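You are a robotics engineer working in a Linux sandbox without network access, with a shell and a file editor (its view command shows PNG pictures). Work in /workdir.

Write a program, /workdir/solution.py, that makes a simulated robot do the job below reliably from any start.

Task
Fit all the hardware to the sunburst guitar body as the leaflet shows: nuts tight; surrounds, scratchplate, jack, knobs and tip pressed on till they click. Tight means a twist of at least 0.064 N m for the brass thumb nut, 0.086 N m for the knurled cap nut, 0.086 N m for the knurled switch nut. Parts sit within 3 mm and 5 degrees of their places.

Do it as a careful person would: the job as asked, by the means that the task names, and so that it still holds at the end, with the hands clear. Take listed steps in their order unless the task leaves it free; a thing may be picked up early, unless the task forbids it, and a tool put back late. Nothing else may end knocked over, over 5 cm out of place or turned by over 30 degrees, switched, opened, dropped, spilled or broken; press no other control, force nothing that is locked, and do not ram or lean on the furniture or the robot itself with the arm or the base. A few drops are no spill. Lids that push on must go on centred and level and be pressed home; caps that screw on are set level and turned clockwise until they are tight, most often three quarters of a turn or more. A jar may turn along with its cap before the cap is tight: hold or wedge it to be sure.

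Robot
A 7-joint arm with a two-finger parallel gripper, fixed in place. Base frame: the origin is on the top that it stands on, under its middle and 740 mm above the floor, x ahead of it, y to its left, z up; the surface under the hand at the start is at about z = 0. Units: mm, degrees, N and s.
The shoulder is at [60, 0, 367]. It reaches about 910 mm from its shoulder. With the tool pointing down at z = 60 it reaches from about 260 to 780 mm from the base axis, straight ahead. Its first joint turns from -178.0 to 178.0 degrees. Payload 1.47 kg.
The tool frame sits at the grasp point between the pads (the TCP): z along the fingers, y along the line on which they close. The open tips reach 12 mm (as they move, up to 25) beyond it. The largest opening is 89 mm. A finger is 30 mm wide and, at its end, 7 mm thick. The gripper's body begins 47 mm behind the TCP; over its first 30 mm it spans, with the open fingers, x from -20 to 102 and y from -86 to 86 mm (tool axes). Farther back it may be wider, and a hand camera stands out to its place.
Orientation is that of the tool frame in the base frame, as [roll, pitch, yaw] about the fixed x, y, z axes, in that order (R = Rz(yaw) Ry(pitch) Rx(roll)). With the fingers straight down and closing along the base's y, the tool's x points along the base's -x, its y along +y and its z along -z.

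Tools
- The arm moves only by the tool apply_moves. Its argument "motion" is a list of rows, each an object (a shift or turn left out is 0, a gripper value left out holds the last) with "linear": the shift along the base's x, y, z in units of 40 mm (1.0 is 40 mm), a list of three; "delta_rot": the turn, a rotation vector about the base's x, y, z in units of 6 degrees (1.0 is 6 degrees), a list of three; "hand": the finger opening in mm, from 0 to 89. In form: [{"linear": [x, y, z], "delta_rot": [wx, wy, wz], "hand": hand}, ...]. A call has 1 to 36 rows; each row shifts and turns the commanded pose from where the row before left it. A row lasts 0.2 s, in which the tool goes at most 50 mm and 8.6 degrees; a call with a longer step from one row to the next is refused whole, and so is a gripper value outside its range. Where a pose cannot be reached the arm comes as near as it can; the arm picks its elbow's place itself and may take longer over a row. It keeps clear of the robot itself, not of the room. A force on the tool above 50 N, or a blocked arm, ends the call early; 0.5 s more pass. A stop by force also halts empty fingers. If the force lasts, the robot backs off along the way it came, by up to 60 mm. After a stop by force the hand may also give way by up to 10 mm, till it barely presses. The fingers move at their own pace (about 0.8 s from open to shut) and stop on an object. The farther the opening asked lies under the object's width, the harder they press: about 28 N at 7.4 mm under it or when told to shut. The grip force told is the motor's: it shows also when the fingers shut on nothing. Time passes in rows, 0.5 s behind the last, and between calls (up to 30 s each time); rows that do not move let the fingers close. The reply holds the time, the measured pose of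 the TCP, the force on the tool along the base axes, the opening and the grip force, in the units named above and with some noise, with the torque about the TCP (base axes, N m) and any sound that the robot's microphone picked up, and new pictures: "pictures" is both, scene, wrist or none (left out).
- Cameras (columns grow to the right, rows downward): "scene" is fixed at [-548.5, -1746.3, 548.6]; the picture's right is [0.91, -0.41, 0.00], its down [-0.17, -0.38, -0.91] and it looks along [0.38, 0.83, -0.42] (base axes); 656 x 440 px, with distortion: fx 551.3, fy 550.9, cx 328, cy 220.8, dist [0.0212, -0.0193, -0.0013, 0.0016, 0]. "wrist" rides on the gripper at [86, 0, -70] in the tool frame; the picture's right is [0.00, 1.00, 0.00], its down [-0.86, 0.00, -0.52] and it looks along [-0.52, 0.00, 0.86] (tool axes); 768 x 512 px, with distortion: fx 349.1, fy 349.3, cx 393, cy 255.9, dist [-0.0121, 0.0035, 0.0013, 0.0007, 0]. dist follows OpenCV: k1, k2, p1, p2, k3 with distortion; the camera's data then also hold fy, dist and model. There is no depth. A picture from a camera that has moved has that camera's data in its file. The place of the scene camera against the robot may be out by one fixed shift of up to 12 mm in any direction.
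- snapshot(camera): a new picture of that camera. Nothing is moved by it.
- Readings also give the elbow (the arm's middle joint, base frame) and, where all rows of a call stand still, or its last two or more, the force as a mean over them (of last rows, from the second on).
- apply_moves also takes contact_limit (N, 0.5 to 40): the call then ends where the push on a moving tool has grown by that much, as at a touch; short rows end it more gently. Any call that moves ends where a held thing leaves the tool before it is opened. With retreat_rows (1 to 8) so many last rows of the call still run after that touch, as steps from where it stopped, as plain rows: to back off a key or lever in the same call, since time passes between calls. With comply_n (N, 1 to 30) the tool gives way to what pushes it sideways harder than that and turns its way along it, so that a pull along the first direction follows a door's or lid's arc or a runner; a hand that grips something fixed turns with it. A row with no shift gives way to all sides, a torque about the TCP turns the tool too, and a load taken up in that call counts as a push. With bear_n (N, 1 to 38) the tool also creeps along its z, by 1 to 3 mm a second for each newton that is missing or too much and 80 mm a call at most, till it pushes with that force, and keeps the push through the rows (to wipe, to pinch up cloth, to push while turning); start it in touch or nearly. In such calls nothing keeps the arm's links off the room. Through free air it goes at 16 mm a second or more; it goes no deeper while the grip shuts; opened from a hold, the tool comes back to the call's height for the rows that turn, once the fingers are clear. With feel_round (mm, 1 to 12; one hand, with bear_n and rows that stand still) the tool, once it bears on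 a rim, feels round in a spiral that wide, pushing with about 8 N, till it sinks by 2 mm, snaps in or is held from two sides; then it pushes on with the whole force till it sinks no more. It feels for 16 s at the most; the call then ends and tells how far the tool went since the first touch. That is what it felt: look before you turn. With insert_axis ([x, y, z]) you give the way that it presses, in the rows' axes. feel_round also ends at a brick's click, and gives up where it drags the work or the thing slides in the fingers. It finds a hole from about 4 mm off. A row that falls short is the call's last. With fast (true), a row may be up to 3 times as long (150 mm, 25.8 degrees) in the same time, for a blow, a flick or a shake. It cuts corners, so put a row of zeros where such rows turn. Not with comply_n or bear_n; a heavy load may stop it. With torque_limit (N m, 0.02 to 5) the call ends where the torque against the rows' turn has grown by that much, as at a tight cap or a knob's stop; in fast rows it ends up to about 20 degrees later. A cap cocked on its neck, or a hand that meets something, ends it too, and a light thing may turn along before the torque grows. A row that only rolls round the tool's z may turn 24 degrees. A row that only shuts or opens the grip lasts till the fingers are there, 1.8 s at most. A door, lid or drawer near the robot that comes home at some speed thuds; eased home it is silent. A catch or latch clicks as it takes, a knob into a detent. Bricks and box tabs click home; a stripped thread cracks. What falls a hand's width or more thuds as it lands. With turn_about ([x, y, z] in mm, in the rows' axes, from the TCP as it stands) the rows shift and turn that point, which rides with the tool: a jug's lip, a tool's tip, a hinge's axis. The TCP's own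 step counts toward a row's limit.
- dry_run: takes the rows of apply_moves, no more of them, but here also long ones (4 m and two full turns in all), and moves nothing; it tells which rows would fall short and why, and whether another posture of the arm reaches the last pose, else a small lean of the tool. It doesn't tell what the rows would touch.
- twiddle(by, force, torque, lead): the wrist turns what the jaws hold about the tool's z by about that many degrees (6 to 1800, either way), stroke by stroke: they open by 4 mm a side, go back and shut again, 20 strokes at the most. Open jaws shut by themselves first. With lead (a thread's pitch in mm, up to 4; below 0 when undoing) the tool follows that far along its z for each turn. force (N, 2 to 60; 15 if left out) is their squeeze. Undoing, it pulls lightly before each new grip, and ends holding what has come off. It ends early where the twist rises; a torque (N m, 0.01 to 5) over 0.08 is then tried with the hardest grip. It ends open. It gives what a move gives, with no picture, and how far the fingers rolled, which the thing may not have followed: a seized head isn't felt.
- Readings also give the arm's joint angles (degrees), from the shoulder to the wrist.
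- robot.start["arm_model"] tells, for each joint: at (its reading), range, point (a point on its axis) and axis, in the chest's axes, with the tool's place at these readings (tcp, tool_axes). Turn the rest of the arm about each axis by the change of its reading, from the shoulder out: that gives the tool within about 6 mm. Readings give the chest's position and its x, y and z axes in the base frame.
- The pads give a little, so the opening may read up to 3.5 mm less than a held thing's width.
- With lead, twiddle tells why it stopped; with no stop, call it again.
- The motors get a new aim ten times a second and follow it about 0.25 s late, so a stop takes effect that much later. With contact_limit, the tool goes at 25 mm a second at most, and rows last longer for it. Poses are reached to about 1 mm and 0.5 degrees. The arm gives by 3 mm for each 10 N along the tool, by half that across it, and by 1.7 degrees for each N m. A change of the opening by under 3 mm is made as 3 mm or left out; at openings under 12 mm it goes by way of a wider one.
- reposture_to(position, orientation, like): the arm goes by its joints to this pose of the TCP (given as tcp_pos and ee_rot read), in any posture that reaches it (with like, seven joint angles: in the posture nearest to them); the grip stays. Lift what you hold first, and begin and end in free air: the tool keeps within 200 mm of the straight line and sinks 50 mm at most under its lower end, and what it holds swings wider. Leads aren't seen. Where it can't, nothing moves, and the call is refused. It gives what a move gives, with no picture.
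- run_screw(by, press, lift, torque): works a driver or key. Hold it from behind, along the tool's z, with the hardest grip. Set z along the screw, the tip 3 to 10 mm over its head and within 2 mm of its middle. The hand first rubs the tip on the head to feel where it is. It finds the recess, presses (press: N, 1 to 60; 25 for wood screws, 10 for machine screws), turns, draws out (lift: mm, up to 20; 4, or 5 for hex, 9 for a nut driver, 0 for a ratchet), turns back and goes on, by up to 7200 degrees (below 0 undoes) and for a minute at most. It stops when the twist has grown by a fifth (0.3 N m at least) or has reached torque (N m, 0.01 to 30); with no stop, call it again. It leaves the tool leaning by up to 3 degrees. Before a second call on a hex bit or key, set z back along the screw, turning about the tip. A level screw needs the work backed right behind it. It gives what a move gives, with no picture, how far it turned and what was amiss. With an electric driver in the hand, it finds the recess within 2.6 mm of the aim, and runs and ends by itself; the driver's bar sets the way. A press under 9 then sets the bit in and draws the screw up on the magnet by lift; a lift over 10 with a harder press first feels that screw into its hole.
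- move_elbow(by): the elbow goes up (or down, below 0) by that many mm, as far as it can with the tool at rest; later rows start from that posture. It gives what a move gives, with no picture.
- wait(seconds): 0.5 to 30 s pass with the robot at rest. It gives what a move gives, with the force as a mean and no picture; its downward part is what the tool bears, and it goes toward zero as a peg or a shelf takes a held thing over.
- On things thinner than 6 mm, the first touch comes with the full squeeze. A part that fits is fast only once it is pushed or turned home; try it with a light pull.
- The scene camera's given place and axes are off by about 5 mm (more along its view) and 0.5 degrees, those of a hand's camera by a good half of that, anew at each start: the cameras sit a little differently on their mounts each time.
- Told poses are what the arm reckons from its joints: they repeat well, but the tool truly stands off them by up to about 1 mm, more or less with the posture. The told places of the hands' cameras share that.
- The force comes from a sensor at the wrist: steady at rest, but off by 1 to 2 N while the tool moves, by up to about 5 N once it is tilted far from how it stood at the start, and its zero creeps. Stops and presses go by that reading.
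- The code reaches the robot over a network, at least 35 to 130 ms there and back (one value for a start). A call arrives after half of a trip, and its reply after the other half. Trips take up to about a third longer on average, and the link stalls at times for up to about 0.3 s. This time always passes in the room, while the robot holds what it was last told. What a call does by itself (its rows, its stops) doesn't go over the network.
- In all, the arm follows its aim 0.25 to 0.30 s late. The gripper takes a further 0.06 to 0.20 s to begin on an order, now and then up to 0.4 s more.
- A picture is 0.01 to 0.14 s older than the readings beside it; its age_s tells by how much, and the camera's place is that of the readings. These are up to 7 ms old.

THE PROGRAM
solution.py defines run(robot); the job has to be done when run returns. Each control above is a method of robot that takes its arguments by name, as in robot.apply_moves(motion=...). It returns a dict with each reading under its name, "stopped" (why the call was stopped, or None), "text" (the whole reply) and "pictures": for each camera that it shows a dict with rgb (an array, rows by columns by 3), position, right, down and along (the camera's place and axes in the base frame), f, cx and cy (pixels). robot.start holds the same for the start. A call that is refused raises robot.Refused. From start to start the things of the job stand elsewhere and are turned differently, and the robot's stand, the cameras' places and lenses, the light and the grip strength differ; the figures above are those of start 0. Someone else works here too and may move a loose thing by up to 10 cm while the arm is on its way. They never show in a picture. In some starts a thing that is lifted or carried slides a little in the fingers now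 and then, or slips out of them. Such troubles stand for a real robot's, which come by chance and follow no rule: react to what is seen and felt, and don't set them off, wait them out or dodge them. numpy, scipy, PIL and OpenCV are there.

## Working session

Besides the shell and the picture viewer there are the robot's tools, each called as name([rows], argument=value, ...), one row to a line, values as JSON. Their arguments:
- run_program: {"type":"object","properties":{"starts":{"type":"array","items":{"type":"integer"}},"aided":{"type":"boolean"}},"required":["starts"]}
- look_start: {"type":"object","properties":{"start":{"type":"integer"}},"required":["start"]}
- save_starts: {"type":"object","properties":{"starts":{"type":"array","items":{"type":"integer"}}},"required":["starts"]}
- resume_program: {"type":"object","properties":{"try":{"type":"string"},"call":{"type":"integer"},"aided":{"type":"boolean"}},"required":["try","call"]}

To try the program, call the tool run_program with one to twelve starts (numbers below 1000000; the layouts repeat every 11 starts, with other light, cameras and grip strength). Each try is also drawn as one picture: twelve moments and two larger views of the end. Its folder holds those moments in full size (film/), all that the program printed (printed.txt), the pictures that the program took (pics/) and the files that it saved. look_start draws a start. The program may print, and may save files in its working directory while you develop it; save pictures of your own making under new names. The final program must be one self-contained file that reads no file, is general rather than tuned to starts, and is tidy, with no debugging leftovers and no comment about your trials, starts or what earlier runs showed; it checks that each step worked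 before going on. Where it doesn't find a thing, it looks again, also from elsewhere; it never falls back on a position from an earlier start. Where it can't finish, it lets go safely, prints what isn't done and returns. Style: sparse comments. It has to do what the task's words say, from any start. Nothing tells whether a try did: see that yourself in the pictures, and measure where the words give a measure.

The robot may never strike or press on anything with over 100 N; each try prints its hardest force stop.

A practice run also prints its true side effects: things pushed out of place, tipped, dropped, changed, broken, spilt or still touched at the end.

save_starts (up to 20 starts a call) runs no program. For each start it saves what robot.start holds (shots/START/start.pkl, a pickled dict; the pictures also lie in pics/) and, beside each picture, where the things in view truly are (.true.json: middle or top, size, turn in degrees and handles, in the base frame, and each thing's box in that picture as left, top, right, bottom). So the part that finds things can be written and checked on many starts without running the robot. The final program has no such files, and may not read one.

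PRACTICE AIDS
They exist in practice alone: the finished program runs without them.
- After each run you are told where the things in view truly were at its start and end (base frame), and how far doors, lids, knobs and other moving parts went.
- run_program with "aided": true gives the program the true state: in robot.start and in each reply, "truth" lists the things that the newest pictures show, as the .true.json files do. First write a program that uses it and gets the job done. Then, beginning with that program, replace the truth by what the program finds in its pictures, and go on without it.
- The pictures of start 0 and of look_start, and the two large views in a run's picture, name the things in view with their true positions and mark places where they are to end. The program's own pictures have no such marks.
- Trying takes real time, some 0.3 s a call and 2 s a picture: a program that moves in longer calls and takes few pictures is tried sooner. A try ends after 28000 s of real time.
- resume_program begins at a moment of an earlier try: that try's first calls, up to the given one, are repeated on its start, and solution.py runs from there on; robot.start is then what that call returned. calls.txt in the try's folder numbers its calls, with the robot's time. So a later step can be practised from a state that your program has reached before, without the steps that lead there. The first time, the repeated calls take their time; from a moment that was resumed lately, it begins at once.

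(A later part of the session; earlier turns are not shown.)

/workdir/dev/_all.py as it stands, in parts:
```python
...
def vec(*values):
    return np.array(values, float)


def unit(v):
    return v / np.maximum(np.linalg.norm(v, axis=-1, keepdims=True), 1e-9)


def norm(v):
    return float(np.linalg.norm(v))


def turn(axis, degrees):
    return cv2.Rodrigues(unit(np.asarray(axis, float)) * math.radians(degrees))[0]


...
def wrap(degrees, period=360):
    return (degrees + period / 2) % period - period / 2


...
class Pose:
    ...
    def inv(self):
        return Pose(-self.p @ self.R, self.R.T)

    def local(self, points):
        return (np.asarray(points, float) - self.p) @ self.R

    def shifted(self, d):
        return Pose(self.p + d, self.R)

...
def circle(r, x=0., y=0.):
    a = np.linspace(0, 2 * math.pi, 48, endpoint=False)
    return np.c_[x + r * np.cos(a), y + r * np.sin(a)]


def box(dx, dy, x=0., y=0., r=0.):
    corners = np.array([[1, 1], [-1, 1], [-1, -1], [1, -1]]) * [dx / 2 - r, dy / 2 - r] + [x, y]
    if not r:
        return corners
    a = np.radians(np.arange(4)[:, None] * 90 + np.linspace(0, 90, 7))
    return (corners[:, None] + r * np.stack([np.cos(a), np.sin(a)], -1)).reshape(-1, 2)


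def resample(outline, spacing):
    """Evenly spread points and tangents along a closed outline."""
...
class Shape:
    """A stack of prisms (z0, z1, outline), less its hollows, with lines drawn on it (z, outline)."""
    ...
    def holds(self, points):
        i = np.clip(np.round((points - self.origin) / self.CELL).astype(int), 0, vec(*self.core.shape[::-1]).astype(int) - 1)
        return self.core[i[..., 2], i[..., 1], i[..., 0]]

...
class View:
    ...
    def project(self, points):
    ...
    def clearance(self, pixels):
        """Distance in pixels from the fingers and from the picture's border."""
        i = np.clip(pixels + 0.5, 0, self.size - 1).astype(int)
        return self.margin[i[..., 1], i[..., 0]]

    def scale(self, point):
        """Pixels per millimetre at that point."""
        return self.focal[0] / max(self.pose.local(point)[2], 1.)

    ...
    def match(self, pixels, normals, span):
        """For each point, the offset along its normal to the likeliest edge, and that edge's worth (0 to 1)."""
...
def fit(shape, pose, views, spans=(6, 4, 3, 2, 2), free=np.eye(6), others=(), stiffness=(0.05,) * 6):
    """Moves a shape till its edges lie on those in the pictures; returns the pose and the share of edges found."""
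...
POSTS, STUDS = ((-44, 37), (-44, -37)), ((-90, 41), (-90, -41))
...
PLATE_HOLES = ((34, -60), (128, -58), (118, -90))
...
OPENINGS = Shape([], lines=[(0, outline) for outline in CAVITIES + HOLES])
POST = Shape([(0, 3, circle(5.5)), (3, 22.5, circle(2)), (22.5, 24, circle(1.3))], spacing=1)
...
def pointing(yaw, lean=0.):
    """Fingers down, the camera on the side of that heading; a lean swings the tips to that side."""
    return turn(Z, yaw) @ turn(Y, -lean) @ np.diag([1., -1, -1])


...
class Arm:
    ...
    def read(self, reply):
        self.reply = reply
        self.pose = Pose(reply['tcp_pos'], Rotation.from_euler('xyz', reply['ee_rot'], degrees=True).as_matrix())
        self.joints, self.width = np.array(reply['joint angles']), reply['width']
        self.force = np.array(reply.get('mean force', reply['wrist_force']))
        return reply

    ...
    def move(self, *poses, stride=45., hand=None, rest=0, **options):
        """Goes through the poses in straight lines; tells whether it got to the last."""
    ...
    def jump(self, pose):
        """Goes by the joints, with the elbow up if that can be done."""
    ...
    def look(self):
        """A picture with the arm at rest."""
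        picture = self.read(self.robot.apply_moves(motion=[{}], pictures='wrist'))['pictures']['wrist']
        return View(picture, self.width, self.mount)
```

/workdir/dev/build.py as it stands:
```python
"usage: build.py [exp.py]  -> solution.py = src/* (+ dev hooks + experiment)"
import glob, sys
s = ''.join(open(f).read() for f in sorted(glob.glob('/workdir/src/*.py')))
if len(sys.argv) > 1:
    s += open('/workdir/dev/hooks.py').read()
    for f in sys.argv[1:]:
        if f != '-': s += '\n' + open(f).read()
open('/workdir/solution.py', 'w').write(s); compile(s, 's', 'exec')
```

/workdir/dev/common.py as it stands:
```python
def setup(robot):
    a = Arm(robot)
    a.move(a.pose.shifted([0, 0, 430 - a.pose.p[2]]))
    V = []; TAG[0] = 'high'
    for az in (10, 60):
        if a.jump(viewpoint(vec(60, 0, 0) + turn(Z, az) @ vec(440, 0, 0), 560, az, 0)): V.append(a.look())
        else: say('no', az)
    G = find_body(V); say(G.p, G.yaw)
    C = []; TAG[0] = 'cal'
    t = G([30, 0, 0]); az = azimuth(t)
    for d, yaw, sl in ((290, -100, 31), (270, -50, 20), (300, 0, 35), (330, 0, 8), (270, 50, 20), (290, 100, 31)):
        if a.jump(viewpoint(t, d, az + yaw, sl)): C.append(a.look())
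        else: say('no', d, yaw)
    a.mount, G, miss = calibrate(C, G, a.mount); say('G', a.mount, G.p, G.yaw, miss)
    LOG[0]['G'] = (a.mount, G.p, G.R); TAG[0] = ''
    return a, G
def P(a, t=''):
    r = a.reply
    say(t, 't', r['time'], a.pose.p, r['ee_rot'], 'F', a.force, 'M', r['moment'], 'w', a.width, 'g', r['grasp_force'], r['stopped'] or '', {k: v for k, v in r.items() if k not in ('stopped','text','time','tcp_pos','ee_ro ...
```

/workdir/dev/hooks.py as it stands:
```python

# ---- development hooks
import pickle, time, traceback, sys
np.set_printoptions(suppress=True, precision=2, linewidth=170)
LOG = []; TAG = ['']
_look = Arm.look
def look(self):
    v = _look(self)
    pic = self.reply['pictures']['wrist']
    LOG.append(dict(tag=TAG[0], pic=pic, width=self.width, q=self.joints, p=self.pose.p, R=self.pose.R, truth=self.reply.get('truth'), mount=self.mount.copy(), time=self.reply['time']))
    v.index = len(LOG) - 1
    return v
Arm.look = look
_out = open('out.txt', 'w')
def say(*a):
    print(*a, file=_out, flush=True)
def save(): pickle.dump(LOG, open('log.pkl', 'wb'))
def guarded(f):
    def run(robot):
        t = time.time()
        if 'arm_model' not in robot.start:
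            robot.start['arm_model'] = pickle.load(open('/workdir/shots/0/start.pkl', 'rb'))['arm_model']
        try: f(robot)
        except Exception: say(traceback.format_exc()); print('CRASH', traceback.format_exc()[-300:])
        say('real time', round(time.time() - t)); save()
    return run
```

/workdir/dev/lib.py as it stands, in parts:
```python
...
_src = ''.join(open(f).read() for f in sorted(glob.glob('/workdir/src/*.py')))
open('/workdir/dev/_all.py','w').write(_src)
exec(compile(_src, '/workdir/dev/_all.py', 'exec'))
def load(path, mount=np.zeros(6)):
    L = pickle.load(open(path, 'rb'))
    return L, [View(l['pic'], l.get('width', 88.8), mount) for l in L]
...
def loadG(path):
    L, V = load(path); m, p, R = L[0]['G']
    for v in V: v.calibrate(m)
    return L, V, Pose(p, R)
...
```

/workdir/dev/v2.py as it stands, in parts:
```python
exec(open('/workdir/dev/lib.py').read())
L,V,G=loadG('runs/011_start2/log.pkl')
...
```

View /workdir/pics/t.jpg

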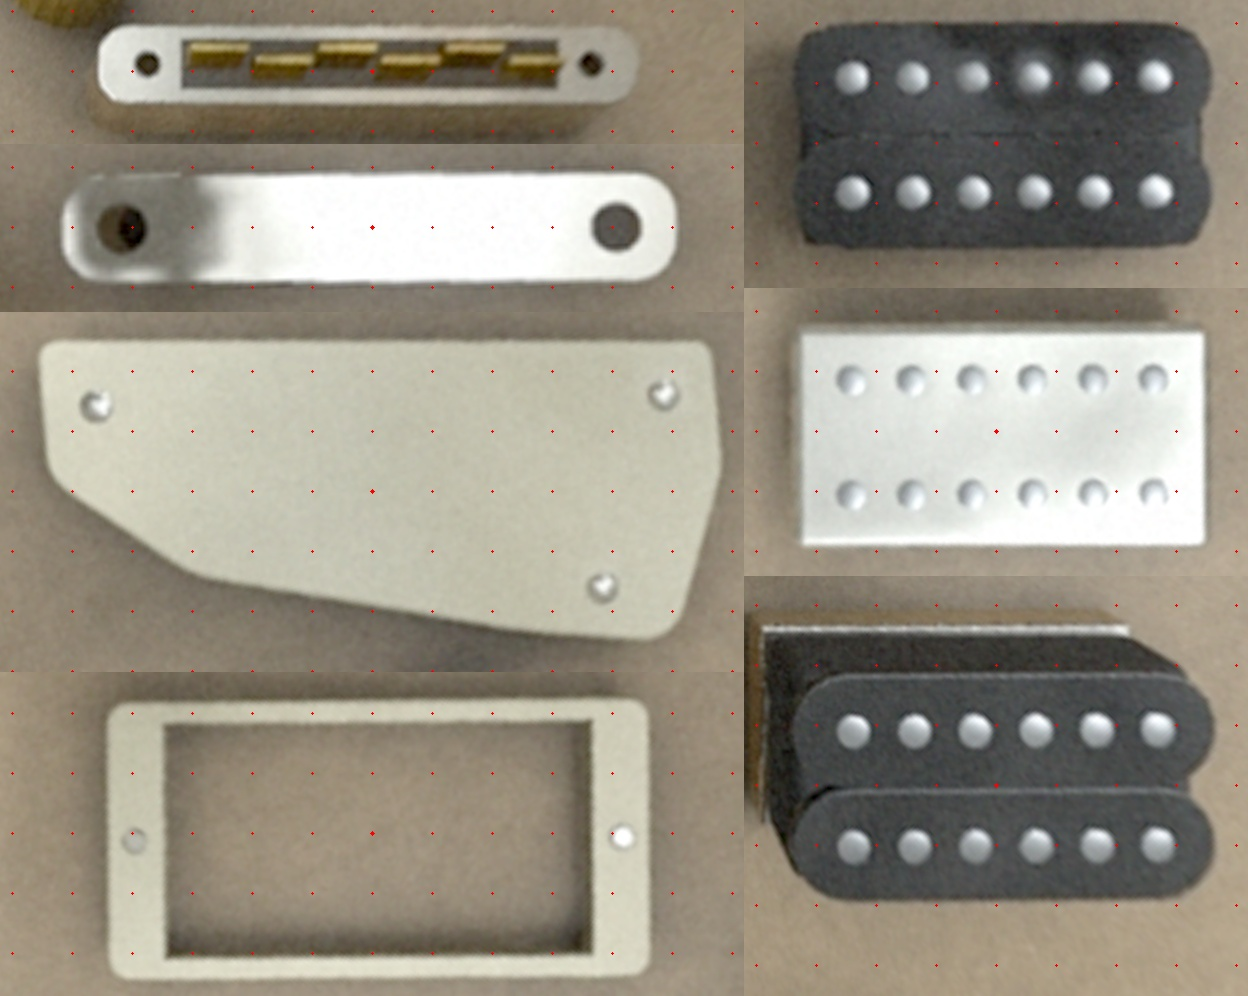

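```bash
cd /workdir; cat >> src/c_models.py <<'E'


# ---------------------------------------------------------------- the hardware
# Each part's frame has its origin amid the underside and z up, as the part sits on the guitar.

def dots(z, r, places):
    return [(z, circle(r, *xy)) for xy in places]


POLES = list(itertools.product((-9.5, 9.5), np.arange(-2.5, 3) * 10.1))
PLATE_CENTRE = vec(80, -74)
PLATE_PEGS = vec(*PLATE_HOLES) - PLATE_CENTRE
PLATE_OUTLINE = vec((-55.6, 23.4), (-54.2, 4.5), (-52.3, 1.4), (-30, -13.7), (25, -23), (46.5, -24.8), (49.7, -23.5),
                    (51.8, -20.4), (58, 3.7), (56.4, 22.7), (54, 25), (-54, 25))
THUMB_NUT = Shape([(0, 5.4, circle(9.8)), (5.4, 6, circle(9.3))], [(0, 6, circle(2.4))], spacing=1.2)
CAP_NUT = Shape([(0, 10, circle(8.9)), (10, 12, circle(7.2))], [(0, 9, circle(4.4))], spacing=1.2)
SWITCH_NUT = Shape([(0, 8, circle(9.6))], [(0, 8, circle(6.4))], spacing=1.2)
WASHER = Shape([(0, 2.4, circle(15.8))], [(0, 2.4, circle(6.6))], spacing=1.5)
KNOB = Shape([(0, 14.5, circle(12.3))], [(0, 11, circle(3.4))], dots(15, 7.3, [(0, 0)]), spacing=1.5)
TIP = Shape([(0, 13.5, circle(6)), (13.5, 17, circle(3.8))], [(0, 11, circle(2))], spacing=1)
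JACK_CUP = Shape([(0, 14, circle(6)), (14, 17, circle(13)), (17, 22, circle(6))], [(10, 22, circle(3.2))], spacing=1.2)
BRIDGE = Shape([(0, 11, box(13, 90, r=5))], [(0, 11, circle(2.3, 0, y)) for y in (-37, 37)], [(11, box(8, 63))])
TAILPIECE = Shape([(0, 13, box(18, 102, r=7))], [(0, 13, circle(4.3, 0, y)) for y in (-41, 41)])
NICKEL_PICKUP = Shape([(0, 25, box(37.4, 69.4))], lines=dots(25.2, 2.5, POLES))
BLACK_PICKUP = Shape([(0, 3, box(38, 70))] + [(3, 25, box(18.6, 70, x, r=9.2)) for x in (-9.5, 9.5)],
                     lines=dots(25.2, 2.7, POLES))
SURROUND = Shape([(0, 8, box(46, 90, r=3))], [(0, 8, box(39, 71))], dots(8, 2, [(0, -40.5), (0, 40.5)]))
BATTERY_BLOCK = Shape([(0, 17, box(48, 26, r=2))])
SCRATCHPLATE = Shape([(0, 10, circle(2, *xy)) for xy in PLATE_PEGS] + [(10, 12.5, PLATE_OUTLINE)], lines=dots(12.7, 2.5, PLATE_PEGS))
E
cat >> dev/common.py <<'E'
SHAPES = {'thumb': THUMB_NUT, 'cap nut': CAP_NUT, 'switch nut': SWITCH_NUT, 'washer': WASHER, 'knob': KNOB, 'tip': TIP, 'jack': JACK_CUP, 'bridge': BRIDGE, 'tailpiece': TAILPIECE,
          'nickel': NICKEL_PICKUP, 'black humb': BLACK_PICKUP, 'surround': SURROUND, 'battery': BATTERY_BLOCK, 'scratch': SCRATCHPLATE}
def shape_of(name): return next(s for k, s in SHAPES.items() if k in name)
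def true_pose(t):
    s = shape_of(t['name']); R = turn(Z, t['yaw']) @ turn(Y, t['tilt'])
    return Pose(vec(*t['centre']) - R @ [0, 0, t['size'][2] / 2], R)
E
cat >> dev/lib.py <<'E'
exec(open('/workdir/dev/common.py').read())
def rims(shape, pose, views, span=3):
    "per rim: outward offset and height offset suggested by the pictures"
    hol = [(z, o) for z0, z1, o in shape._h for z in (z0, z1)]
    for kind, z, o in [('s', z, o) for z0, z1, o in shape.solids for z in (z0, z1)] + [('h',) + h for h in hol] + [('l',) + l for l in shape._l]:
        p, t = resample(o, 1.); p = np.c_[p, np.full(len(p), z)]; n = np.c_[t[:, 1], -t[:, 0], 0 * t[:, 0]]; t = np.c_[t, 0 * t[:, 0]]
        A, b, w = [], [], []
        for v in views:
            way = unit(pose.local(v.pose.p) - p); seen = ~shape.holds(p[:, None] + way[:, None] * shape.MARCH[:, None]).any(1)
            px = v.project(pose(p)); seen &= v.clearance(px) > 2
            if seen.sum() < 3: continue
            nn = unit(v.project(pose(p + .1 * t)) - px)[:, ::-1] * [1, -1]
            off, wo = v.match(px[seen], nn[seen], span)
            A.append(np.c_[((v.project(pose(p + n)) - px) * nn).sum(1), ((v.project(pose(p + Z)) - px) * nn).sum(1)][seen]); b.append(off); w.append(wo)
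        if not A: continue
        A, b, w = np.vstack(A), np.concatenate(b), np.concatenate(w); x = np.zeros(2)
        for _ in range(6):
            ww = w / (1 + ((b - A @ x) / .7) ** 2); x = np.linalg.solve(A.T @ (A * ww[:, None]) + np.eye(2), A.T @ (ww * b))
        print(f'   {kind} z={z} size={np.ptp(o,axis=0)} c={o.mean(0)} n={len(b)} worth={ww.mean():.2f} dr={x[0]:.2f} dz={x[1]:.2f}')
E
python3 - <<'E'
import re
s=open('/workdir/dev/lib.py').read()
s=s.replace("open('/workdir/dev/_all.py','w')","_src=_src.replace('self.solids, self.spacing = solids, spacing','self.solids, self.spacing = solids, spacing; self._h=hollows; self._l=lines')\nopen('/workdir/dev/_all.py','w')",1)
open('/workdir/dev/lib.py','w').write(s)
E
cat > dev/v3.py <<'E'
exec(open('/workdir/dev/lib.py').read())
L,V,G=loadG('runs/011_start2/log.pkl')
for name in dict.fromkeys(l['tag'] for l in L if 'thing' in l):
    I=[i for i,l in enumerate(L) if l['tag']==name]; t=L[I[0]]['thing']; s=shape_of(name); p0=true_pose(t)
    if t['tilt']==0: p0.p[2]=t['foot_top_z'][0]
    vs=[v for v in V if v.clearance(v.project(p0.p))>20 and v.scale(p0.p)>1.3]
    p,sc=fit(s,p0,vs,free=np.eye(6)[[0,1,5]])
    print(name,len(vs),p.p-p0.p,round(p.yaw-p0.yaw,1),round(sc,2))
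    s._l=list(s._l)[:1]
    if t['tilt']==0: rims(s,p,vs)
E
python3 dev/v3.py
```

```text
amber switch tip 8 [-1.32  1.45  0.  ] 3.5 0.27
brass thumb nut 10 [-1.32  0.5   0.  ] 1.4 0.34
   s z=0 size=[19.6 19.6] c=[-0. -0.] n=317 worth=0.44 dr=0.20 dz=1.10
   s z=5.4 size=[19.6 19.6] c=[-0. -0.] n=620 worth=0.43 dr=0.09 dz=0.91
   s z=5.4 size=[18.6 18.6] c=[-0.  0.] n=580 worth=0.43 dr=0.47 dz=0.93
   s z=6 size=[18.6 18.6] c=[-0.  0.] n=580 worth=0.43 dr=0.47 dz=0.37
   h z=0 size=[4.8 4.8] c=[-0.  0.] n=30 worth=0.17 dr=0.18 dz=0.49
   h z=6 size=[4.8 4.8] c=[-0.  0.] n=150 worth=0.36 dr=-0.22 dz=0.48
gold volume knob 12 [-0.45  0.48  0.  ] 0.6 0.31
   s z=0 size=[24.6 24.6] c=[-0.  0.] n=450 worth=0.31 dr=-0.23 dz=0.92
   s z=14.5 size=[24.6 24.6] c=[-0.  0.] n=894 worth=0.36 dr=-0.03 dz=0.85
   l z=15 size=[14.6 14.6] c=[-0.  0.] n=537 worth=0.30 dr=-0.33 dz=0.99
knurled cap nut 19 [-0.75  0.54  0.  ] -0.3 0.3
   s z=0 size=[17.8 17.8] c=[-0. -0.] n=540 worth=0.28 dr=0.08 dz=0.37
   s z=10 size=[17.8 17.8] c=[-0. -0.] n=964 worth=0.36 dr=-0.06 dz=1.14
   s z=10 size=[14.4 14.4] c=[-0.  0.] n=476 worth=0.32 dr=0.37 dz=0.31
   s z=12 size=[14.4 14.4] c=[-0.  0.] n=812 worth=0.44 dr=0.44 dz=0.86
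black switch washer 19 [-0.87  0.3   0.  ] -2.8 0.32
   s z=0 size=[31.6 31.6] c=[-0. -0.] n=891 worth=0.31 dr=-0.33 dz=0.04
   s z=2.4 size=[31.6 31.6] c=[-0. -0.] n=1874 worth=0.43 dr=0.19 dz=0.70
   h z=0 size=[13.2 13.2] c=[-0. -0.] n=539 worth=0.16 dr=-0.12 dz=0.89
   h z=2.4 size=[13.2 13.2] c=[-0. -0.] n=779 worth=0.23 dr=-0.24 dz=0.75
cream scratchplate 13 [0.16 0.2  0.  ] -0.2 0.38
   s z=0 size=[4. 4.] c=[-46.  14.] n=34 worth=0.16 dr=-0.27 dz=1.36
   s z=0 size=[4. 4.] c=[48. 16.] n=46 worth=0.13 dr=0.35 dz=-0.82
   s z=0 size=[4. 4.] c=[ 38. -16.] n=41 worth=0.11 dr=0.12 dz=0.66
   s z=10 size=[113.6  49.8] c=[7.94 0.03] n=1543 worth=0.49 dr=-0.10 dz=1.64
   s z=12.5 size=[113.6  49.8] c=[7.94 0.03] n=3411 worth=0.46 dr=0.33 dz=0.48
   l z=12.7 size=[5. 5.] c=[-46.  14.] n=171 worth=0.27 dr=-0.23 dz=0.43
black tone knob 12 [-1.35  0.85  0.  ] 1.1 0.37
   s z=0 size=[24.6 24.6] c=[-0.  0.] n=442 worth=0.33 dr=-0.34 dz=0.53
   s z=14.5 size=[24.6 24.6] c=[-0.  0.] n=849 worth=0.38 dr=-0.14 dz=0.26
   h z=0 size=[6.8 6.8] c=[-0.  0.] n=9 worth=0.01 dr=-0.20 dz=-0.02
   l z=15 size=[14.6 14.6] c=[-0.  0.] n=520 worth=0.40 dr=-0.25 dz=1.14
knurled switch nut 16 [-1.25  1.15  0.  ] -0.4 0.36
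   s z=0 size=[19.2 19.2] c=[-0.  0.] n=489 worth=0.31 dr=0.43 dz=1.49
   s z=8 size=[19.2 19.2] c=[-0.  0.] n=932 worth=0.44 dr=0.11 dz=0.56
   h z=0 size=[12.8 12.8] c=[-0.  0.] n=255 worth=0.28 dr=0.29 dz=-0.31
   h z=8 size=[12.8 12.8] c=[-0.  0.] n=631 worth=0.44 dr=-0.06 dz=0.85
guitar bridge 5 [-0.64 -0.21  0.  ] -0.3 0.4
   s z=0 size=[13. 90.] c=[-0. -0.] n=466 worth=0.46 dr=0.10 dz=0.02
   s z=11 size=[13. 90.] c=[-0. -0.] n=927 worth=0.38 dr=-0.13 dz=0.25
   h z=0 size=[4.6 4.6] c=[ -0. -37.] n=5 worth=0.26 dr=0.24 dz=0.08
   h z=11 size=[4.6 4.6] c=[ -0. -37.] n=70 worth=0.17 dr=-0.16 dz=0.43
   h z=11 size=[4.6 4.6] c=[-0. 37.] n=56 worth=0.14 dr=0.01 dz=0.39
   l z=11 size=[ 8. 63.] c=[0. 0.] n=690 worth=0.37 dr=-0.01 dz=0.42
guitar tailpiece 10 [-1.16  0.62  0.  ] -0.2 0.33
   s z=0 size=[ 18. 102.] c=[-0. -0.] n=876 worth=0.24 dr=-0.01 dz=0.07
   s z=13 size=[ 18. 102.] c=[-0. -0.] n=2076 worth=0.50 dr=0.05 dz=1.07
   h z=0 size=[8.6 8.6] c=[ -0. -41.] n=23 worth=0.17 dr=-0.26 dz=-0.17
   h z=13 size=[8.6 8.6] c=[ -0. -41.] n=258 worth=0.45 dr=-0.32 dz=1.19
   h z=0 size=[8.6 8.6] c=[-0. 41.] n=36 worth=0.17 dr=0.13 dz=0.57
   h z=13 size=[8.6 8.6] c=[-0. 41.] n=223 worth=0.47 dr=-0.25 dz=1.43
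cream pickup surround 3 [ 0.71 -0.55  0.  ] 0.4 0.41
   s z=0 size=[46. 90.] c=[-0.  0.] n=230 worth=0.48 dr=-1.17 dz=-1.82
   s z=8 size=[46. 90.] c=[-0.  0.] n=725 worth=0.49 dr=0.09 dz=0.13
   h z=0 size=[39. 71.] c=[0. 0.] n=465 worth=0.37 dr=-1.32 dz=1.47
   h z=8 size=[39. 71.] c=[0. 0.] n=620 worth=0.52 dr=0.30 dz=0.64
   l z=8 size=[4. 4.] c=[ -0.  -40.5] n=39 worth=0.30 dr=-0.08 dz=0.27
black humbucker 7 [-0.03 -0.63  0.  ] -0.0 0.27
   s z=0 size=[38. 70.] c=[0. 0.] n=673 worth=0.28 dr=-0.43 dz=-0.47
   s z=3 size=[38. 70.] c=[0. 0.] n=709 worth=0.23 dr=-0.48 dz=-0.59
   s z=3 size=[18.6 70. ] c=[-9.5 -0. ] n=348 worth=0.18 dr=-1.17 dz=-1.58
   s z=25 size=[18.6 70. ] c=[-9.5 -0. ] n=941 worth=0.29 dr=0.32 dz=0.66
   s z=3 size=[18.6 70. ] c=[ 9.5 -0. ] n=216 worth=0.41 dr=-0.51 dz=-0.98
   s z=25 size=[18.6 70. ] c=[ 9.5 -0. ] n=986 worth=0.31 dr=0.04 dz=0.39
   l z=25.2 size=[5.4 5.4] c=[ -9.5  -25.25] n=74 worth=0.30 dr=-0.08 dz=1.83
nickel humbucker 7 [-0.25 -1.13  0.  ] -0.5 0.31
   s z=0 size=[37.4 69.4] c=[0. 0.] n=610 worth=0.32 dr=0.15 dz=1.57
   s z=25 size=[37.4 69.4] c=[0. 0.] n=1278 worth=0.44 dr=-0.51 dz=0.87
   l z=25.2 size=[5. 5.] c=[ -9.5  -25.25] n=104 worth=0.22 dr=-0.32 dz=0.91
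```

```bash
cd /workdir; cat >> dev/common.py <<'E'
PLANAR = np.eye(6)[[0, 1, 5]]
def resumed(robot, path='/workdir/runs/011_start2/log.pkl'):
    a = Arm(robot); L = pickle.load(open(path, 'rb')); a.mount, p, R = L[0]['G']
    return a, Pose(p, R), L[0].get('things')
def goto(a, pose, high=170):
    a.move(a.aim.shifted([0, 0, max(0, high - a.aim.p[2])]))
    up = pose.shifted([0, 0, max(0, high - pose.p[2])])
    if not a.jump(up): say('no jump')
    a.move(pose)
def hand(a, w):
    a.read(a.robot.apply_moves(motion=[{'hand': float(w)}]))
def tpick(a, t, yaw, opening, tipz):
    "truth-aided pick; returns the part's pose in the tool frame"
    s = shape_of(t['name']); p = true_pose(t); p.p[2] = t['foot_top_z'][0]
    R = pointing(yaw); top = Pose([*p.p[:2], p.p[2] + 95], R)
    hand(a, 89); goto(a, top); TAG[0] = 'pre'
    p, sc = fit(s, p, [a.look()], free=PLANAR); say(t['name'], p.p, p.yaw, sc)
    if s.radius > 25: yaw = p.yaw + round((yaw - p.yaw) / 90) * 90; R = pointing(yaw)
    hand(a, opening)
    a.move(Pose([*p.p[:2], p.p[2] + 60], R)); a.move(Pose([*p.p[:2], p.p[2] + tipz + 25], R), stride=10, rest=1); P(a, 'down')
    hand(a, 0); P(a, 'shut'); held = a.pose.inv() @ p
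    a.move(a.aim.shifted([0, 0, 70])); TAG[0] = 'held'; v = a.look(); P(a, 'up')
    q, sc = fit(s, a.pose @ held, [v], free=PLANAR); q = a.pose.inv() @ q; say('held', held.p, q.p, sc)
    LOG[-1]['held'] = (q.p, q.R)
    return q
E
cat > dev/x4.py <<'E'
@guarded
def run(robot):
    a, G = setup(robot)
    T = pickle.load(open('/workdir/runs/011_start2/log.pkl', 'rb'))[0]['things']; LOG[0]['things'] = T
    t = [t for t in T if 'thumb' in t['name']][0]
    held = tpick(a, t, -45, 30, 1)
    R = pointing(0); post = G([*POSTS[1], 0])
    goto(a, Pose(post + [0, 0, 50] - R @ held.p, R)); TAG[0] = 'hover'; v = a.look()
    g, sc = fit(OPENINGS, G, [v], (4, 3, 2, 2), PLANAR); say('g', g.p - G.p, sc)
    q, sc = fit(POST, Pose(post), [v], (4, 3, 2, 2), PLANAR[:2]); say('post', q.p - post, sc)
    post = g([*POSTS[1], 0])
    a.move(Pose(post + [0, 0, 28] - R @ held.p, R), rest=2); P(a, 'over'); say((a.pose @ held).p - post)
    a.move(Pose(post + [0, 0, 2] - R @ held.p, R), stride=2, contact_limit=3); P(a, 'touch'); say((a.pose @ held).p - post)
    a.look()
    a.move(a.aim, rest=3, bear_n=5); P(a, 'bear'); say((a.pose @ held).p - post); say(a.reply['text'])
    a.look()
E
python3 dev/build.py dev/common.py dev/x4.py
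```

```text
(no output)
```

run_program(starts=[2], aided=true)

```text
start 2: the program ran to its end; ended at 50 s after 37 calls; force stops 0; side effects: gb thumb1 is still touched; picture: runs/012_start2/film.png
truly, at the start (base frame, mm): guitar bridge middle [580.0, -50.0, 7.0], turned -49.0 degrees; guitar tailpiece middle [367.0, 14.0, 7.0], turned -90.0 degrees; nickel humbucker middle [183.0, 563.0, 13.0], turned -166.0 degrees; black humbucker middle [274.0, 681.0, 13.0], turned 120.0 degrees; blue block battery middle [496.0, 9.0, 9.0], turned 6.0 degrees; black switch washer middle [313.0, -154.0, 18.0], turned -90.0 degrees; knurled cap nut middle [253.0, -87.0, 16.0], turned -106.0 degrees; brass thumb nut middle [199.0, -135.0, 13.0], turned -87.0 degrees; knurled cap nut middle [257.0, -127.0, 16.0], turned -97.0 degrees; cream scratchplate middle [470.0, -168.0, 7.0], turned 138.0 degrees; knurled switch nut middle [300.0, -68.0, 14.0], turned -94.0 degrees; amber switch tip middle [144.0, -127.0, 6.0], turned -165.0 degrees; gold volume knob middle [528.0, -62.0, 8.0], turned 23.0 degrees; gold volume knob middle [369.0, -241.0, 8.0], turned 86.0 degrees; black tone knob middle [489.0, -125.0, 8.0], turned 26.0 degrees; black tone knob middle [344.0, -94.0, 18.0], turned 94.0 degrees
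truly, at the end (base frame, mm): guitar bridge middle [580.0, -50.0, 7.0], turned -49.0 degrees; guitar tailpiece middle [367.0, 14.0, 7.0], turned -90.0 degrees; nickel humbucker middle [183.0, 563.0, 13.0], turned -166.0 degrees; black humbucker middle [274.0, 681.0, 13.0], turned 120.0 degrees; blue block battery middle [496.0, 9.0, 9.0], turned 6.0 degrees; black switch washer middle [313.0, -154.0, 18.0], turned -90.0 degrees; knurled cap nut middle [253.0, -87.0, 16.0], turned -106.0 degrees; brass thumb nut middle [300.0, 312.0, 72.0], turned -41.0 degrees; knurled cap nut middle [257.0, -127.0, 16.0], turned -97.0 degrees; cream scratchplate middle [470.0, -168.0, 7.0], turned 138.0 degrees; knurled switch nut middle [300.0, -68.0, 14.0], turned -94.0 degrees; amber switch tip middle [144.0, -127.0, 6.0], turned -165.0 degrees; gold volume knob middle [528.0, -62.0, 8.0], turned 23.0 degrees; gold volume knob middle [369.0, -241.0, 8.0], turned 86.0 degrees; black tone knob middle [489.0, -125.0, 8.0], turned 26.0 degrees; black tone knob middle [344.0, -94.0, 18.0], turned 94.0 degrees
```

```bash
cd /workdir; cat runs/012_start2/out.txt | cut -c1-400; tail -4 runs/012_start2/calls.txt | cut -c1-200
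```

```text
[335.77 267.56  45.  ] -89.69197210159524
G [0.05 2.56 1.19 0.16 0.05 0.37] [334.18 267.48  45.56] -90.0298917987045 0.17123779465277925
brass thumb nut [ 198.25 -134.43   10.  ] -87.15731522981662 0.6663764305269754
down t 35.8 [ 198.3 -134.1   35.8] [180.0, 0.0, -44.9] F [ 0.  -0.1 -0.1] M [0.03, 0.0, 0.0] w 30.1 g 0.1  
shut t 37.0 [ 198.3 -134.1   35.7] [180.0, 0.0, -44.9] F [-0.06 -0.11 -0.02] M [0.03, -0.02, 0.01] w 19.5 g 27.9  
up t 38.8 [ 198.2 -134.5  105.6] [180.0, 0.1, -44.9] F [-0.33 -0.19 -0.06] M [0.03, -0.05, 0.01] w 19.5 g 27.7  
held [ 0.2   0.27 25.7 ] [-0.55 -0.42 25.7 ] 0.511495965018783
g [ 0.92 -0.3   0.  ] 0.8388871064765324
post [ 0.85 -0.02  0.  ] 0.6091698008325934
over t 45.4 [298.8 310.2  99.3] [-180.0, 0.3, 0.0] F [ 0.14 -0.2  -0.32] M [0.05, 0.05, -0.01] w 19.5 g 27.6  
[-0.03 -0.59 28.1 ]
touch t 46.9 [299.3 310.7  94.6] [-180.0, 0.3, 0.0] F [-0.2 -0.1  0.3] M [0.04, -0.03, 0.0] w 19.5 g 27.6 stopped in row 4: the force on the tool changed by as much as was asked; the commanded pose now lies on the row's line, as far along as the tool got {'stopped in row 4': "the force on the tool changed by as much as was asked; the commanded pose now lies on the row's line, as far along as the t
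[ 0.47 -0.09 23.4 ]
bear t 49.0 [299.3 311.1  94.6] [-179.9, 0.2, 0.0] F [-0.81 -1.16  4.75] M [-0.01, -0.03, 0.0] w 19.5 g 28.5  
[ 0.52  0.35 23.4 ]
time: 49.0
tcp_pos: [299.3, 311.1, 94.6]
ee_rot: [-179.9, 0.2, 0.0]
wrist_force: [-0.5, -0.5, 4.3]
mean force: [-0.81, -1.16, 4.75]
moment: [-0.01, -0.03, 0.0]
width: 19.5
grasp_force: 28.5
joint angles: [51.8, 15.0, 0.6, 144.9, 0.1, 20.2, 52.2]
elbow: [137.9, 99.8, 637.0]
joints allow a turn about the tool's z of: [160.0, -270.0]
chest position: [-0.1, -0.2, 367.2]
chest axes: [[1.0, 0.0, 0.0], [0.0, 1.0, 0.0], [0.0, 0.0, 1.0]]
real time 52
34 46.9 s apply_moves
35 47.6 s apply_moves
36 49.0 s apply_moves
37 49.8 s apply_moves
```

```bash
cd /workdir; cat >> dev/common.py <<'E'
def T(a):
    import re
    say('   ', ' | '.join(l for l in a.reply['text'].split('\n') if not re.match(r'time|tcp_pos|ee_rot|wrist_f|mean f|moment|width|grasp_f|joint|elbow|chest', l)))
def P(a, t=''):
    r = a.reply
    say(t, 't', r['time'], a.pose.p, r['ee_rot'], 'F', a.force, 'M', r['moment'], 'w', a.width, 'g', r['grasp_force'], 'STOP' if r['stopped'] else '')
    import re
    x = [l for l in r['text'].split('\n') if not re.match(r'time|tcp_pos|ee_rot|wrist_f|mean f|moment|width|grasp_f|joint|elbow|chest|picture', l)]
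    if x: say('     ', ' | '.join(x).replace("the force on the tool changed by as much as was asked; the commanded pose now lies on the row's line, as far along as the tool got", 'touch'))
def TR(a, key):
    v = a.look()
    say('   truth', [(t['centre'], t['yaw'], t['tilt']) for t in a.reply['truth'] if key in t['name']])
    return v
E
cat > dev/x5.py <<'E'
@guarded
def run(robot):
    a, G, _ = resumed(robot, '/workdir/runs/012_start2/log.pkl')
    a.move(a.aim, rest=3, bear_n=8, feel_round=3); P(a, 'feel'); TR(a, 'thumb')
    a.read(robot.twiddle(by=360, force=15, lead=1.0, torque=0.07)); P(a, 'tw'); TR(a, 'thumb')
    a.read(robot.twiddle(by=720, force=15, lead=1.0, torque=0.07)); P(a, 'tw'); TR(a, 'thumb')
E
python3 dev/build.py dev/common.py dev/x5.py
```

```text
(no output)
```

resume_program(try="runs/012_start2", call=37, aided=true)

```text
start 2: the program ran to its end; ended at 134 s after 6 calls; force stops 0; side effects: none; picture: runs/013_start2/film.png
truly, at the start (base frame, mm): guitar bridge middle [580.0, -50.0, 7.0], turned -49.0 degrees; guitar tailpiece middle [367.0, 14.0, 7.0], turned -90.0 degrees; nickel humbucker middle [183.0, 563.0, 13.0], turned -166.0 degrees; black humbucker middle [274.0, 681.0, 13.0], turned 120.0 degrees; blue block battery middle [496.0, 9.0, 9.0], turned 6.0 degrees; black switch washer middle [313.0, -154.0, 18.0], turned -90.0 degrees; knurled cap nut middle [253.0, -87.0, 16.0], turned -106.0 degrees; brass thumb nut middle [199.0, -135.0, 13.0], turned -87.0 degrees; knurled cap nut middle [257.0, -127.0, 16.0], turned -97.0 degrees; cream scratchplate middle [470.0, -168.0, 7.0], turned 138.0 degrees; knurled switch nut middle [300.0, -68.0, 14.0], turned -94.0 degrees; amber switch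 tip middle [144.0, -127.0, 6.0], turned -165.0 degrees; gold volume knob middle [528.0, -62.0, 8.0], turned 23.0 degrees; gold volume knob middle [369.0, -241.0, 8.0], turned 86.0 degrees; black tone knob middle [489.0, -125.0, 8.0], turned 26.0 degrees; black tone knob middle [344.0, -94.0, 18.0], turned 94.0 degrees
truly, at the end (base frame, mm): guitar bridge middle [580.0, -50.0, 7.0], turned -49.0 degrees; guitar tailpiece middle [367.0, 14.0, 7.0], turned -90.0 degrees; nickel humbucker middle [183.0, 563.0, 13.0], turned -166.0 degrees; black humbucker middle [274.0, 681.0, 13.0], turned 120.0 degrees; blue block battery middle [496.0, 9.0, 9.0], turned 6.0 degrees; black switch washer middle [313.0, -154.0, 18.0], turned -90.0 degrees; knurled cap nut middle [253.0, -87.0, 16.0], turned -106.0 degrees; brass thumb nut middle [298.0, 312.0, 53.0], turned -37.0 degrees; knurled cap nut middle [257.0, -127.0, 16.0], turned -97.0 degrees; cream scratchplate middle [470.0, -168.0, 7.0], turned 138.0 degrees; knurled switch nut middle [300.0, -68.0, 14.0], turned -94.0 degrees; amber switch tip middle [144.0, -127.0, 6.0], turned -165.0 degrees; gold volume knob middle [528.0, -62.0, 8.0], turned 23.0 degrees; gold volume knob middle [369.0, -241.0, 8.0], turned 86.0 degrees; black tone knob middle [489.0, -125.0, 8.0], turned 26.0 degrees; black tone knob middle [344.0, -94.0, 18.0], turned 94.0 degrees
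```

```bash
cd /workdir; cat runs/013_start2/out.txt | cut -c1-600
```

```text
feel t 56.1 [296.5 310.6  77.6] [-179.5, -1.1, -0.2] F [0.46 0.02 6.24] M [0.13, 0.02, -0.02] w 19.2 g 27.3 STOP
      the tool went since the first touch: [-2.8, -0.6, -16.9] | stopped in row 4: it sank and bears again, or is held from two sides; the commanded pose is now the measured one
   truth [([298.0, 312.0, 55.0], -39.0, 0)]
tw t 84.2 [297.7 310.5  77.8] [-179.4, -1.4, -0.3] F [-0.42 -0.28 -0.04] M [0.07, -0.03, -0.01] w 29.1 g 0.0 
      fingers rolled: 360.0 | strokes: 4
   truth [([298.0, 312.0, 55.0], -37.0, 0)]
tw t 133.6 [297.6 310.6  76.6] [-179.0, -1.5, -0.9] F [ 0.18 -0.17  0.19] M [0.03, 0.04, 0.0] w 29.1 g 0.1 
      fingers rolled: 720.0 | strokes: 6
   truth [([298.0, 312.0, 53.0], -37.0, 0)]
real time 121
```

```bash
cd /workdir; cat > dev/x5.py <<'E'
@guarded
def run(robot):
    a, G, _ = resumed(robot, '/workdir/runs/012_start2/log.pkl')
    for i in range(4):
        a.read(robot.twiddle(by=360, force=15, lead=1.0, torque=0.09)); P(a, 'tw'); TR(a, 'thumb')
        if a.reply['stopped'] or 'twist' in a.reply['text']: break
    a.read(robot.twiddle(by=90, force=15, lead=1.0, torque=0.09)); P(a, 'tw'); TR(a, 'thumb')
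E
python3 dev/build.py dev/common.py dev/x5.py; tail -3 runs/013_start2/calls.txt
```

```text
41 85.0 s apply_moves
42 133.6 s twiddle
43 134.4 s apply_moves
```

resume_program(try="runs/013_start2", call=43, aided=true)

```text
start 2: the program ran to its end; ended at 251 s after 10 calls; force stops 0; side effects: none; picture: runs/014_start2/film.png
truly, at the start (base frame, mm): guitar bridge middle [580.0, -50.0, 7.0], turned -49.0 degrees; guitar tailpiece middle [367.0, 14.0, 7.0], turned -90.0 degrees; nickel humbucker middle [183.0, 563.0, 13.0], turned -166.0 degrees; black humbucker middle [274.0, 681.0, 13.0], turned 120.0 degrees; blue block battery middle [496.0, 9.0, 9.0], turned 6.0 degrees; black switch washer middle [313.0, -154.0, 18.0], turned -90.0 degrees; knurled cap nut middle [253.0, -87.0, 16.0], turned -106.0 degrees; brass thumb nut middle [199.0, -135.0, 13.0], turned -87.0 degrees; knurled cap nut middle [257.0, -127.0, 16.0], turned -97.0 degrees; cream scratchplate middle [470.0, -168.0, 7.0], turned 138.0 degrees; knurled switch nut middle [300.0, -68.0, 14.0], turned -94.0 degrees; amber switch tip middle [144.0, -127.0, 6.0], turned -165.0 degrees; gold volume knob middle [528.0, -62.0, 8.0], turned 23.0 degrees; gold volume knob middle [369.0, -241.0, 8.0], turned 86.0 degrees; black tone knob middle [489.0, -125.0, 8.0], turned 26.0 degrees; black tone knob middle [344.0, -94.0, 18.0], turned 94.0 degrees
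truly, at the end (base frame, mm): guitar bridge middle [580.0, -50.0, 7.0], turned -49.0 degrees; guitar tailpiece middle [367.0, 14.0, 7.0], turned -90.0 degrees; nickel humbucker middle [183.0, 563.0, 13.0], turned -166.0 degrees; black humbucker middle [274.0, 681.0, 13.0], turned 120.0 degrees; blue block battery middle [496.0, 9.0, 9.0], turned 6.0 degrees; black switch washer middle [313.0, -154.0, 18.0], turned -90.0 degrees; knurled cap nut middle [253.0, -87.0, 16.0], turned -106.0 degrees; brass thumb nut middle [298.0, 312.0, 51.0], turned -36.0 degrees; knurled cap nut middle [257.0, -127.0, 16.0], turned -97.0 degrees; cream scratchplate middle [470.0, -168.0, 7.0], turned 138.0 degrees; knurled switch nut middle [300.0, -68.0, 14.0], turned -94.0 degrees; amber switch tip middle [144.0, -127.0, 6.0], turned -165.0 degrees; gold volume knob middle [528.0, -62.0, 8.0], turned 23.0 degrees; gold volume knob middle [369.0, -241.0, 8.0], turned 86.0 degrees; black tone knob middle [489.0, -125.0, 8.0], turned 26.0 degrees; black tone knob middle [344.0, -94.0, 18.0], turned 94.0 degrees
```

```bash
cd /workdir; cat runs/014_start2/out.txt | cut -c1-600
```

```text
tw t 162.0 [297.  310.3  75.5] [-178.6, -1.4, -1.4] F [-0.07  0.4   0.41] M [-0.03, 0.0, 0.0] w 29.1 g 0.1 
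      fingers rolled: 360.0 | strokes: 4
   truth [([298.0, 312.0, 53.0], -37.0, 0)]
tw t 190.5 [297.1 310.1  75.1] [-178.1, -1.3, -2.0] F [ 0.29 -0.1   0.53] M [0.03, 0.08, 0.0] w 29.1 g 0.1 
      fingers rolled: 360.0 | strokes: 4
   truth [([298.0, 312.0, 52.0], -38.0, 0)]
tw t 225.7 [297.2 310.1  74.2] [-178.2, -1.4, 4.6] F [-0.14 -0.32  0.33] M [0.07, 0.0, -0.01] w 29.1 g 0.0 STOP
      fingers rolled: 323.0 | strokes: 5 | stopped: the twist at the wrist rose to the torque asked for
   truth [([298.0, 312.0, 51.0], -32.0, 0)]
tw t 238.1 [297.1 310.2  74. ] [-178.1, -1.3, 1.8] F [ 0.31 -0.17 -0.13] M [0.03, 0.08, -0.01] w 29.1 g 0.1 STOP
      fingers rolled: 2.0 | strokes: 2 | stopped: the twist at the wrist rose to the torque asked for
   truth [([298.0, 312.0, 51.0], -36.0, 0)]
tw t 250.1 [297.1 310.2  73.9] [-178.2, -1.2, 0.5] F [ 0.17 -0.3   0.08] M [0.09, 0.04, -0.01] w 29.1 g 0.0 STOP
      fingers rolled: 1.0 | strokes: 2 | stopped: the twist at the wrist rose to the torque asked for
   truth [([298.0, 312.0, 51.0], -36.0, 0)]
real time 157
```

```bash
cd /workdir
cat > dev/x6.py <<'E'
def find(a, key, near):
    c = [t for t in a.reply['truth'] if key in t['name']]
    return min(c, key=lambda t: norm(vec(*t['centre'][:2]) - near[:2]))
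def put(a, G, held, uv, yaw, entry, seat, tag):
    R = pointing(yaw); tgt = G([*uv, 0])
    goto(a, Pose(tgt + [0, 0, 50] - R @ held.p, R)); TAG[0] = 'hover ' + tag; v = a.look()
    g, sc = fit(OPENINGS, G, [v], (4, 3, 2, 2), PLANAR)
    if sc < .4: g = G
    q, s2 = fit(shape_of(tag), a.pose @ held, [v], (4, 3, 2, 2), PLANAR); q = a.pose.inv() @ q; say('g', g.p - G.p, sc, 'held', q.p - held.p, s2); held = q
    if shape_of(tag).radius > 25: R = turn(Z, wrap(g.yaw - (Pose(R=R) @ held).yaw, 180)) @ R
    tgt = g([*uv, 0]); rel = lambda: (a.pose @ held).p - tgt
    a.move(Pose(tgt + [0, 0, entry + 4] - R @ held.p, R), rest=2)
    a.move(Pose(tgt + [0, 0, seat - 2] - R @ held.p, R), stride=2, contact_limit=3); P(a, 'touch'); say('    rel', rel())
    if rel()[2] > max(seat + 1.5, entry - 3):
        a.move(a.aim, rest=3, bear_n=8, feel_round=3); P(a, 'feel'); say('    rel', rel())
    return tgt, R, rel
def release(a, key, w):
    hand(a, w); a.move(a.aim.shifted([0, 0, 55])); TAG[0] = 'after ' + key; TR(a, key)
def screw(a, lead):
    for i in range(3):
        a.read(a.robot.twiddle(by=1400, force=15, lead=lead, torque=0.1)); P(a, 'tw')
        if a.reply['stopped']: break
    a.aim = a.pose
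def press(a, rel):
    for f in (10, 20, 30, 38):
        a.move(a.aim, rest=3, bear_n=f); P(a, f'press {f}'); say('    rel', rel())
        if 'click' in a.reply['text']: break
    a.aim = a.pose
@guarded
def run(robot):
    a, G, Tt = resumed(robot, '/workdir/runs/012_start2/log.pkl')
    th = lambda k, i=0: [t for t in Tt if k in t['name']][i]
    a.move(a.aim.shifted([0, 0, 60]))
    held = tpick(a, th('thumb', 1), -45, 30, 1); put(a, G, held, POSTS[0], 0, 24, 7, 'thumb'); screw(a, .7); release(a, 'thumb', 40)
    held = tpick(a, th('tailpiece'), 0 + 90, 32, 3); put(a, G, held, (-90, 0), 0, 24, 3, 'tailpiece'); release(a, 'tailpiece', 30)
    held = tpick(a, th('bridge'), 41, 26, 2); put(a, G, held, (-44, 0), 0, 24, 9, 'bridge'); release(a, 'bridge', 26)
    held = tpick(a, th('cap'), 0, 27, 3); put(a, G, held, STUDS[1], 0, 24, 16, 'cap nut'); screw(a, 1.25); release(a, 'cap', 40)
    held = tpick(a, th('black humb'), 120, 55, 15); put(a, G, held, (0, 0), 0, 0, -20, 'black humb'); release(a, 'black humb', 46)
    held = tpick(a, th('surround', 1), 91 + 90 - 180, 60, .7); _, _, rel = put(a, G, held, (0, 0), 0, 10, 0, 'surround'); press(a, rel); release(a, 'surround', 60)
E
sed -i 's/if s.radius > 25: yaw = p.yaw + round((yaw - p.yaw) \/ 90) \* 90; R = pointing(yaw)/if s.radius > 25:\n        k = p.yaw + (90 if np.ptp(s.points[:, 1]) > np.ptp(s.points[:, 0]) else 0); az = azimuth(p.p); yaw = az + wrap(k - az, 180); R = pointing(yaw)/' dev/common.py
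python3 dev/build.py dev/common.py dev/x6.py; tail -1 runs/014_start2/calls.txt
```

```text
53 250.8 s apply_moves
```

resume_program(try="runs/014_start2", call=53, aided=true)

```text
start 2: the program ran to its end; ended at 433 s after 128 calls; force stops 1, the hardest at 56 N; side effects: none; picture: runs/015_start2/film.png
truly, at the start (base frame, mm): guitar bridge middle [580.0, -50.0, 7.0], turned -49.0 degrees; guitar tailpiece middle [367.0, 14.0, 7.0], turned -90.0 degrees; nickel humbucker middle [183.0, 563.0, 13.0], turned -166.0 degrees; black humbucker middle [274.0, 681.0, 13.0], turned 120.0 degrees; blue block battery middle [496.0, 9.0, 9.0], turned 6.0 degrees; black switch washer middle [313.0, -154.0, 18.0], turned -90.0 degrees; knurled cap nut middle [253.0, -87.0, 16.0], turned -106.0 degrees; brass thumb nut middle [199.0, -135.0, 13.0], turned -87.0 degrees; knurled cap nut middle [257.0, -127.0, 16.0], turned -97.0 degrees; cream scratchplate middle [470.0, -168.0, 7.0], turned 138.0 degrees; knurled switch nut middle [300.0, -68.0, 14.0], turned -94.0 degrees; amber switch tip middle [144.0, -127.0, 6.0], turned -165.0 degrees; gold volume knob middle [528.0, -62.0, 8.0], turned 23.0 degrees; gold volume knob middle [369.0, -241.0, 8.0], turned 86.0 degrees; black tone knob middle [489.0, -125.0, 8.0], turned 26.0 degrees; black tone knob middle [344.0, -94.0, 18.0], turned 94.0 degrees
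truly, at the end (base frame, mm): guitar bridge middle [335.0, 311.0, 58.0], turned -90.0 degrees; guitar tailpiece middle [335.0, 357.0, 55.0], turned -90.0 degrees; nickel humbucker middle [183.0, 563.0, 13.0], turned -166.0 degrees; black humbucker middle [335.0, 267.0, 42.0], turned 90.0 degrees; blue block battery middle [496.0, 9.0, 9.0], turned 6.0 degrees; black switch washer middle [313.0, -154.0, 18.0], turned -90.0 degrees; knurled cap nut middle [253.0, -90.0, 16.0], turned -106.0 degrees; brass thumb nut middle [298.0, 312.0, 51.0], turned -36.0 degrees; knurled cap nut middle [257.0, -127.0, 16.0], turned -97.0 degrees; cream pickup surround middle [335.0, 268.0, 49.0], turned 90.0 degrees; cream scratchplate middle [470.0, -168.0, 7.0], turned 138.0 degrees; knurled switch nut middle [300.0, -68.0, 14.0], turned -94.0 degrees; amber switch tip middle [144.0, -127.0, 6.0], turned -165.0 degrees; gold volume knob middle [528.0, -62.0, 8.0], turned 23.0 degrees; gold volume knob middle [369.0, -241.0, 8.0], turned 86.0 degrees; black tone knob middle [489.0, -125.0, 8.0], turned 26.0 degrees
```

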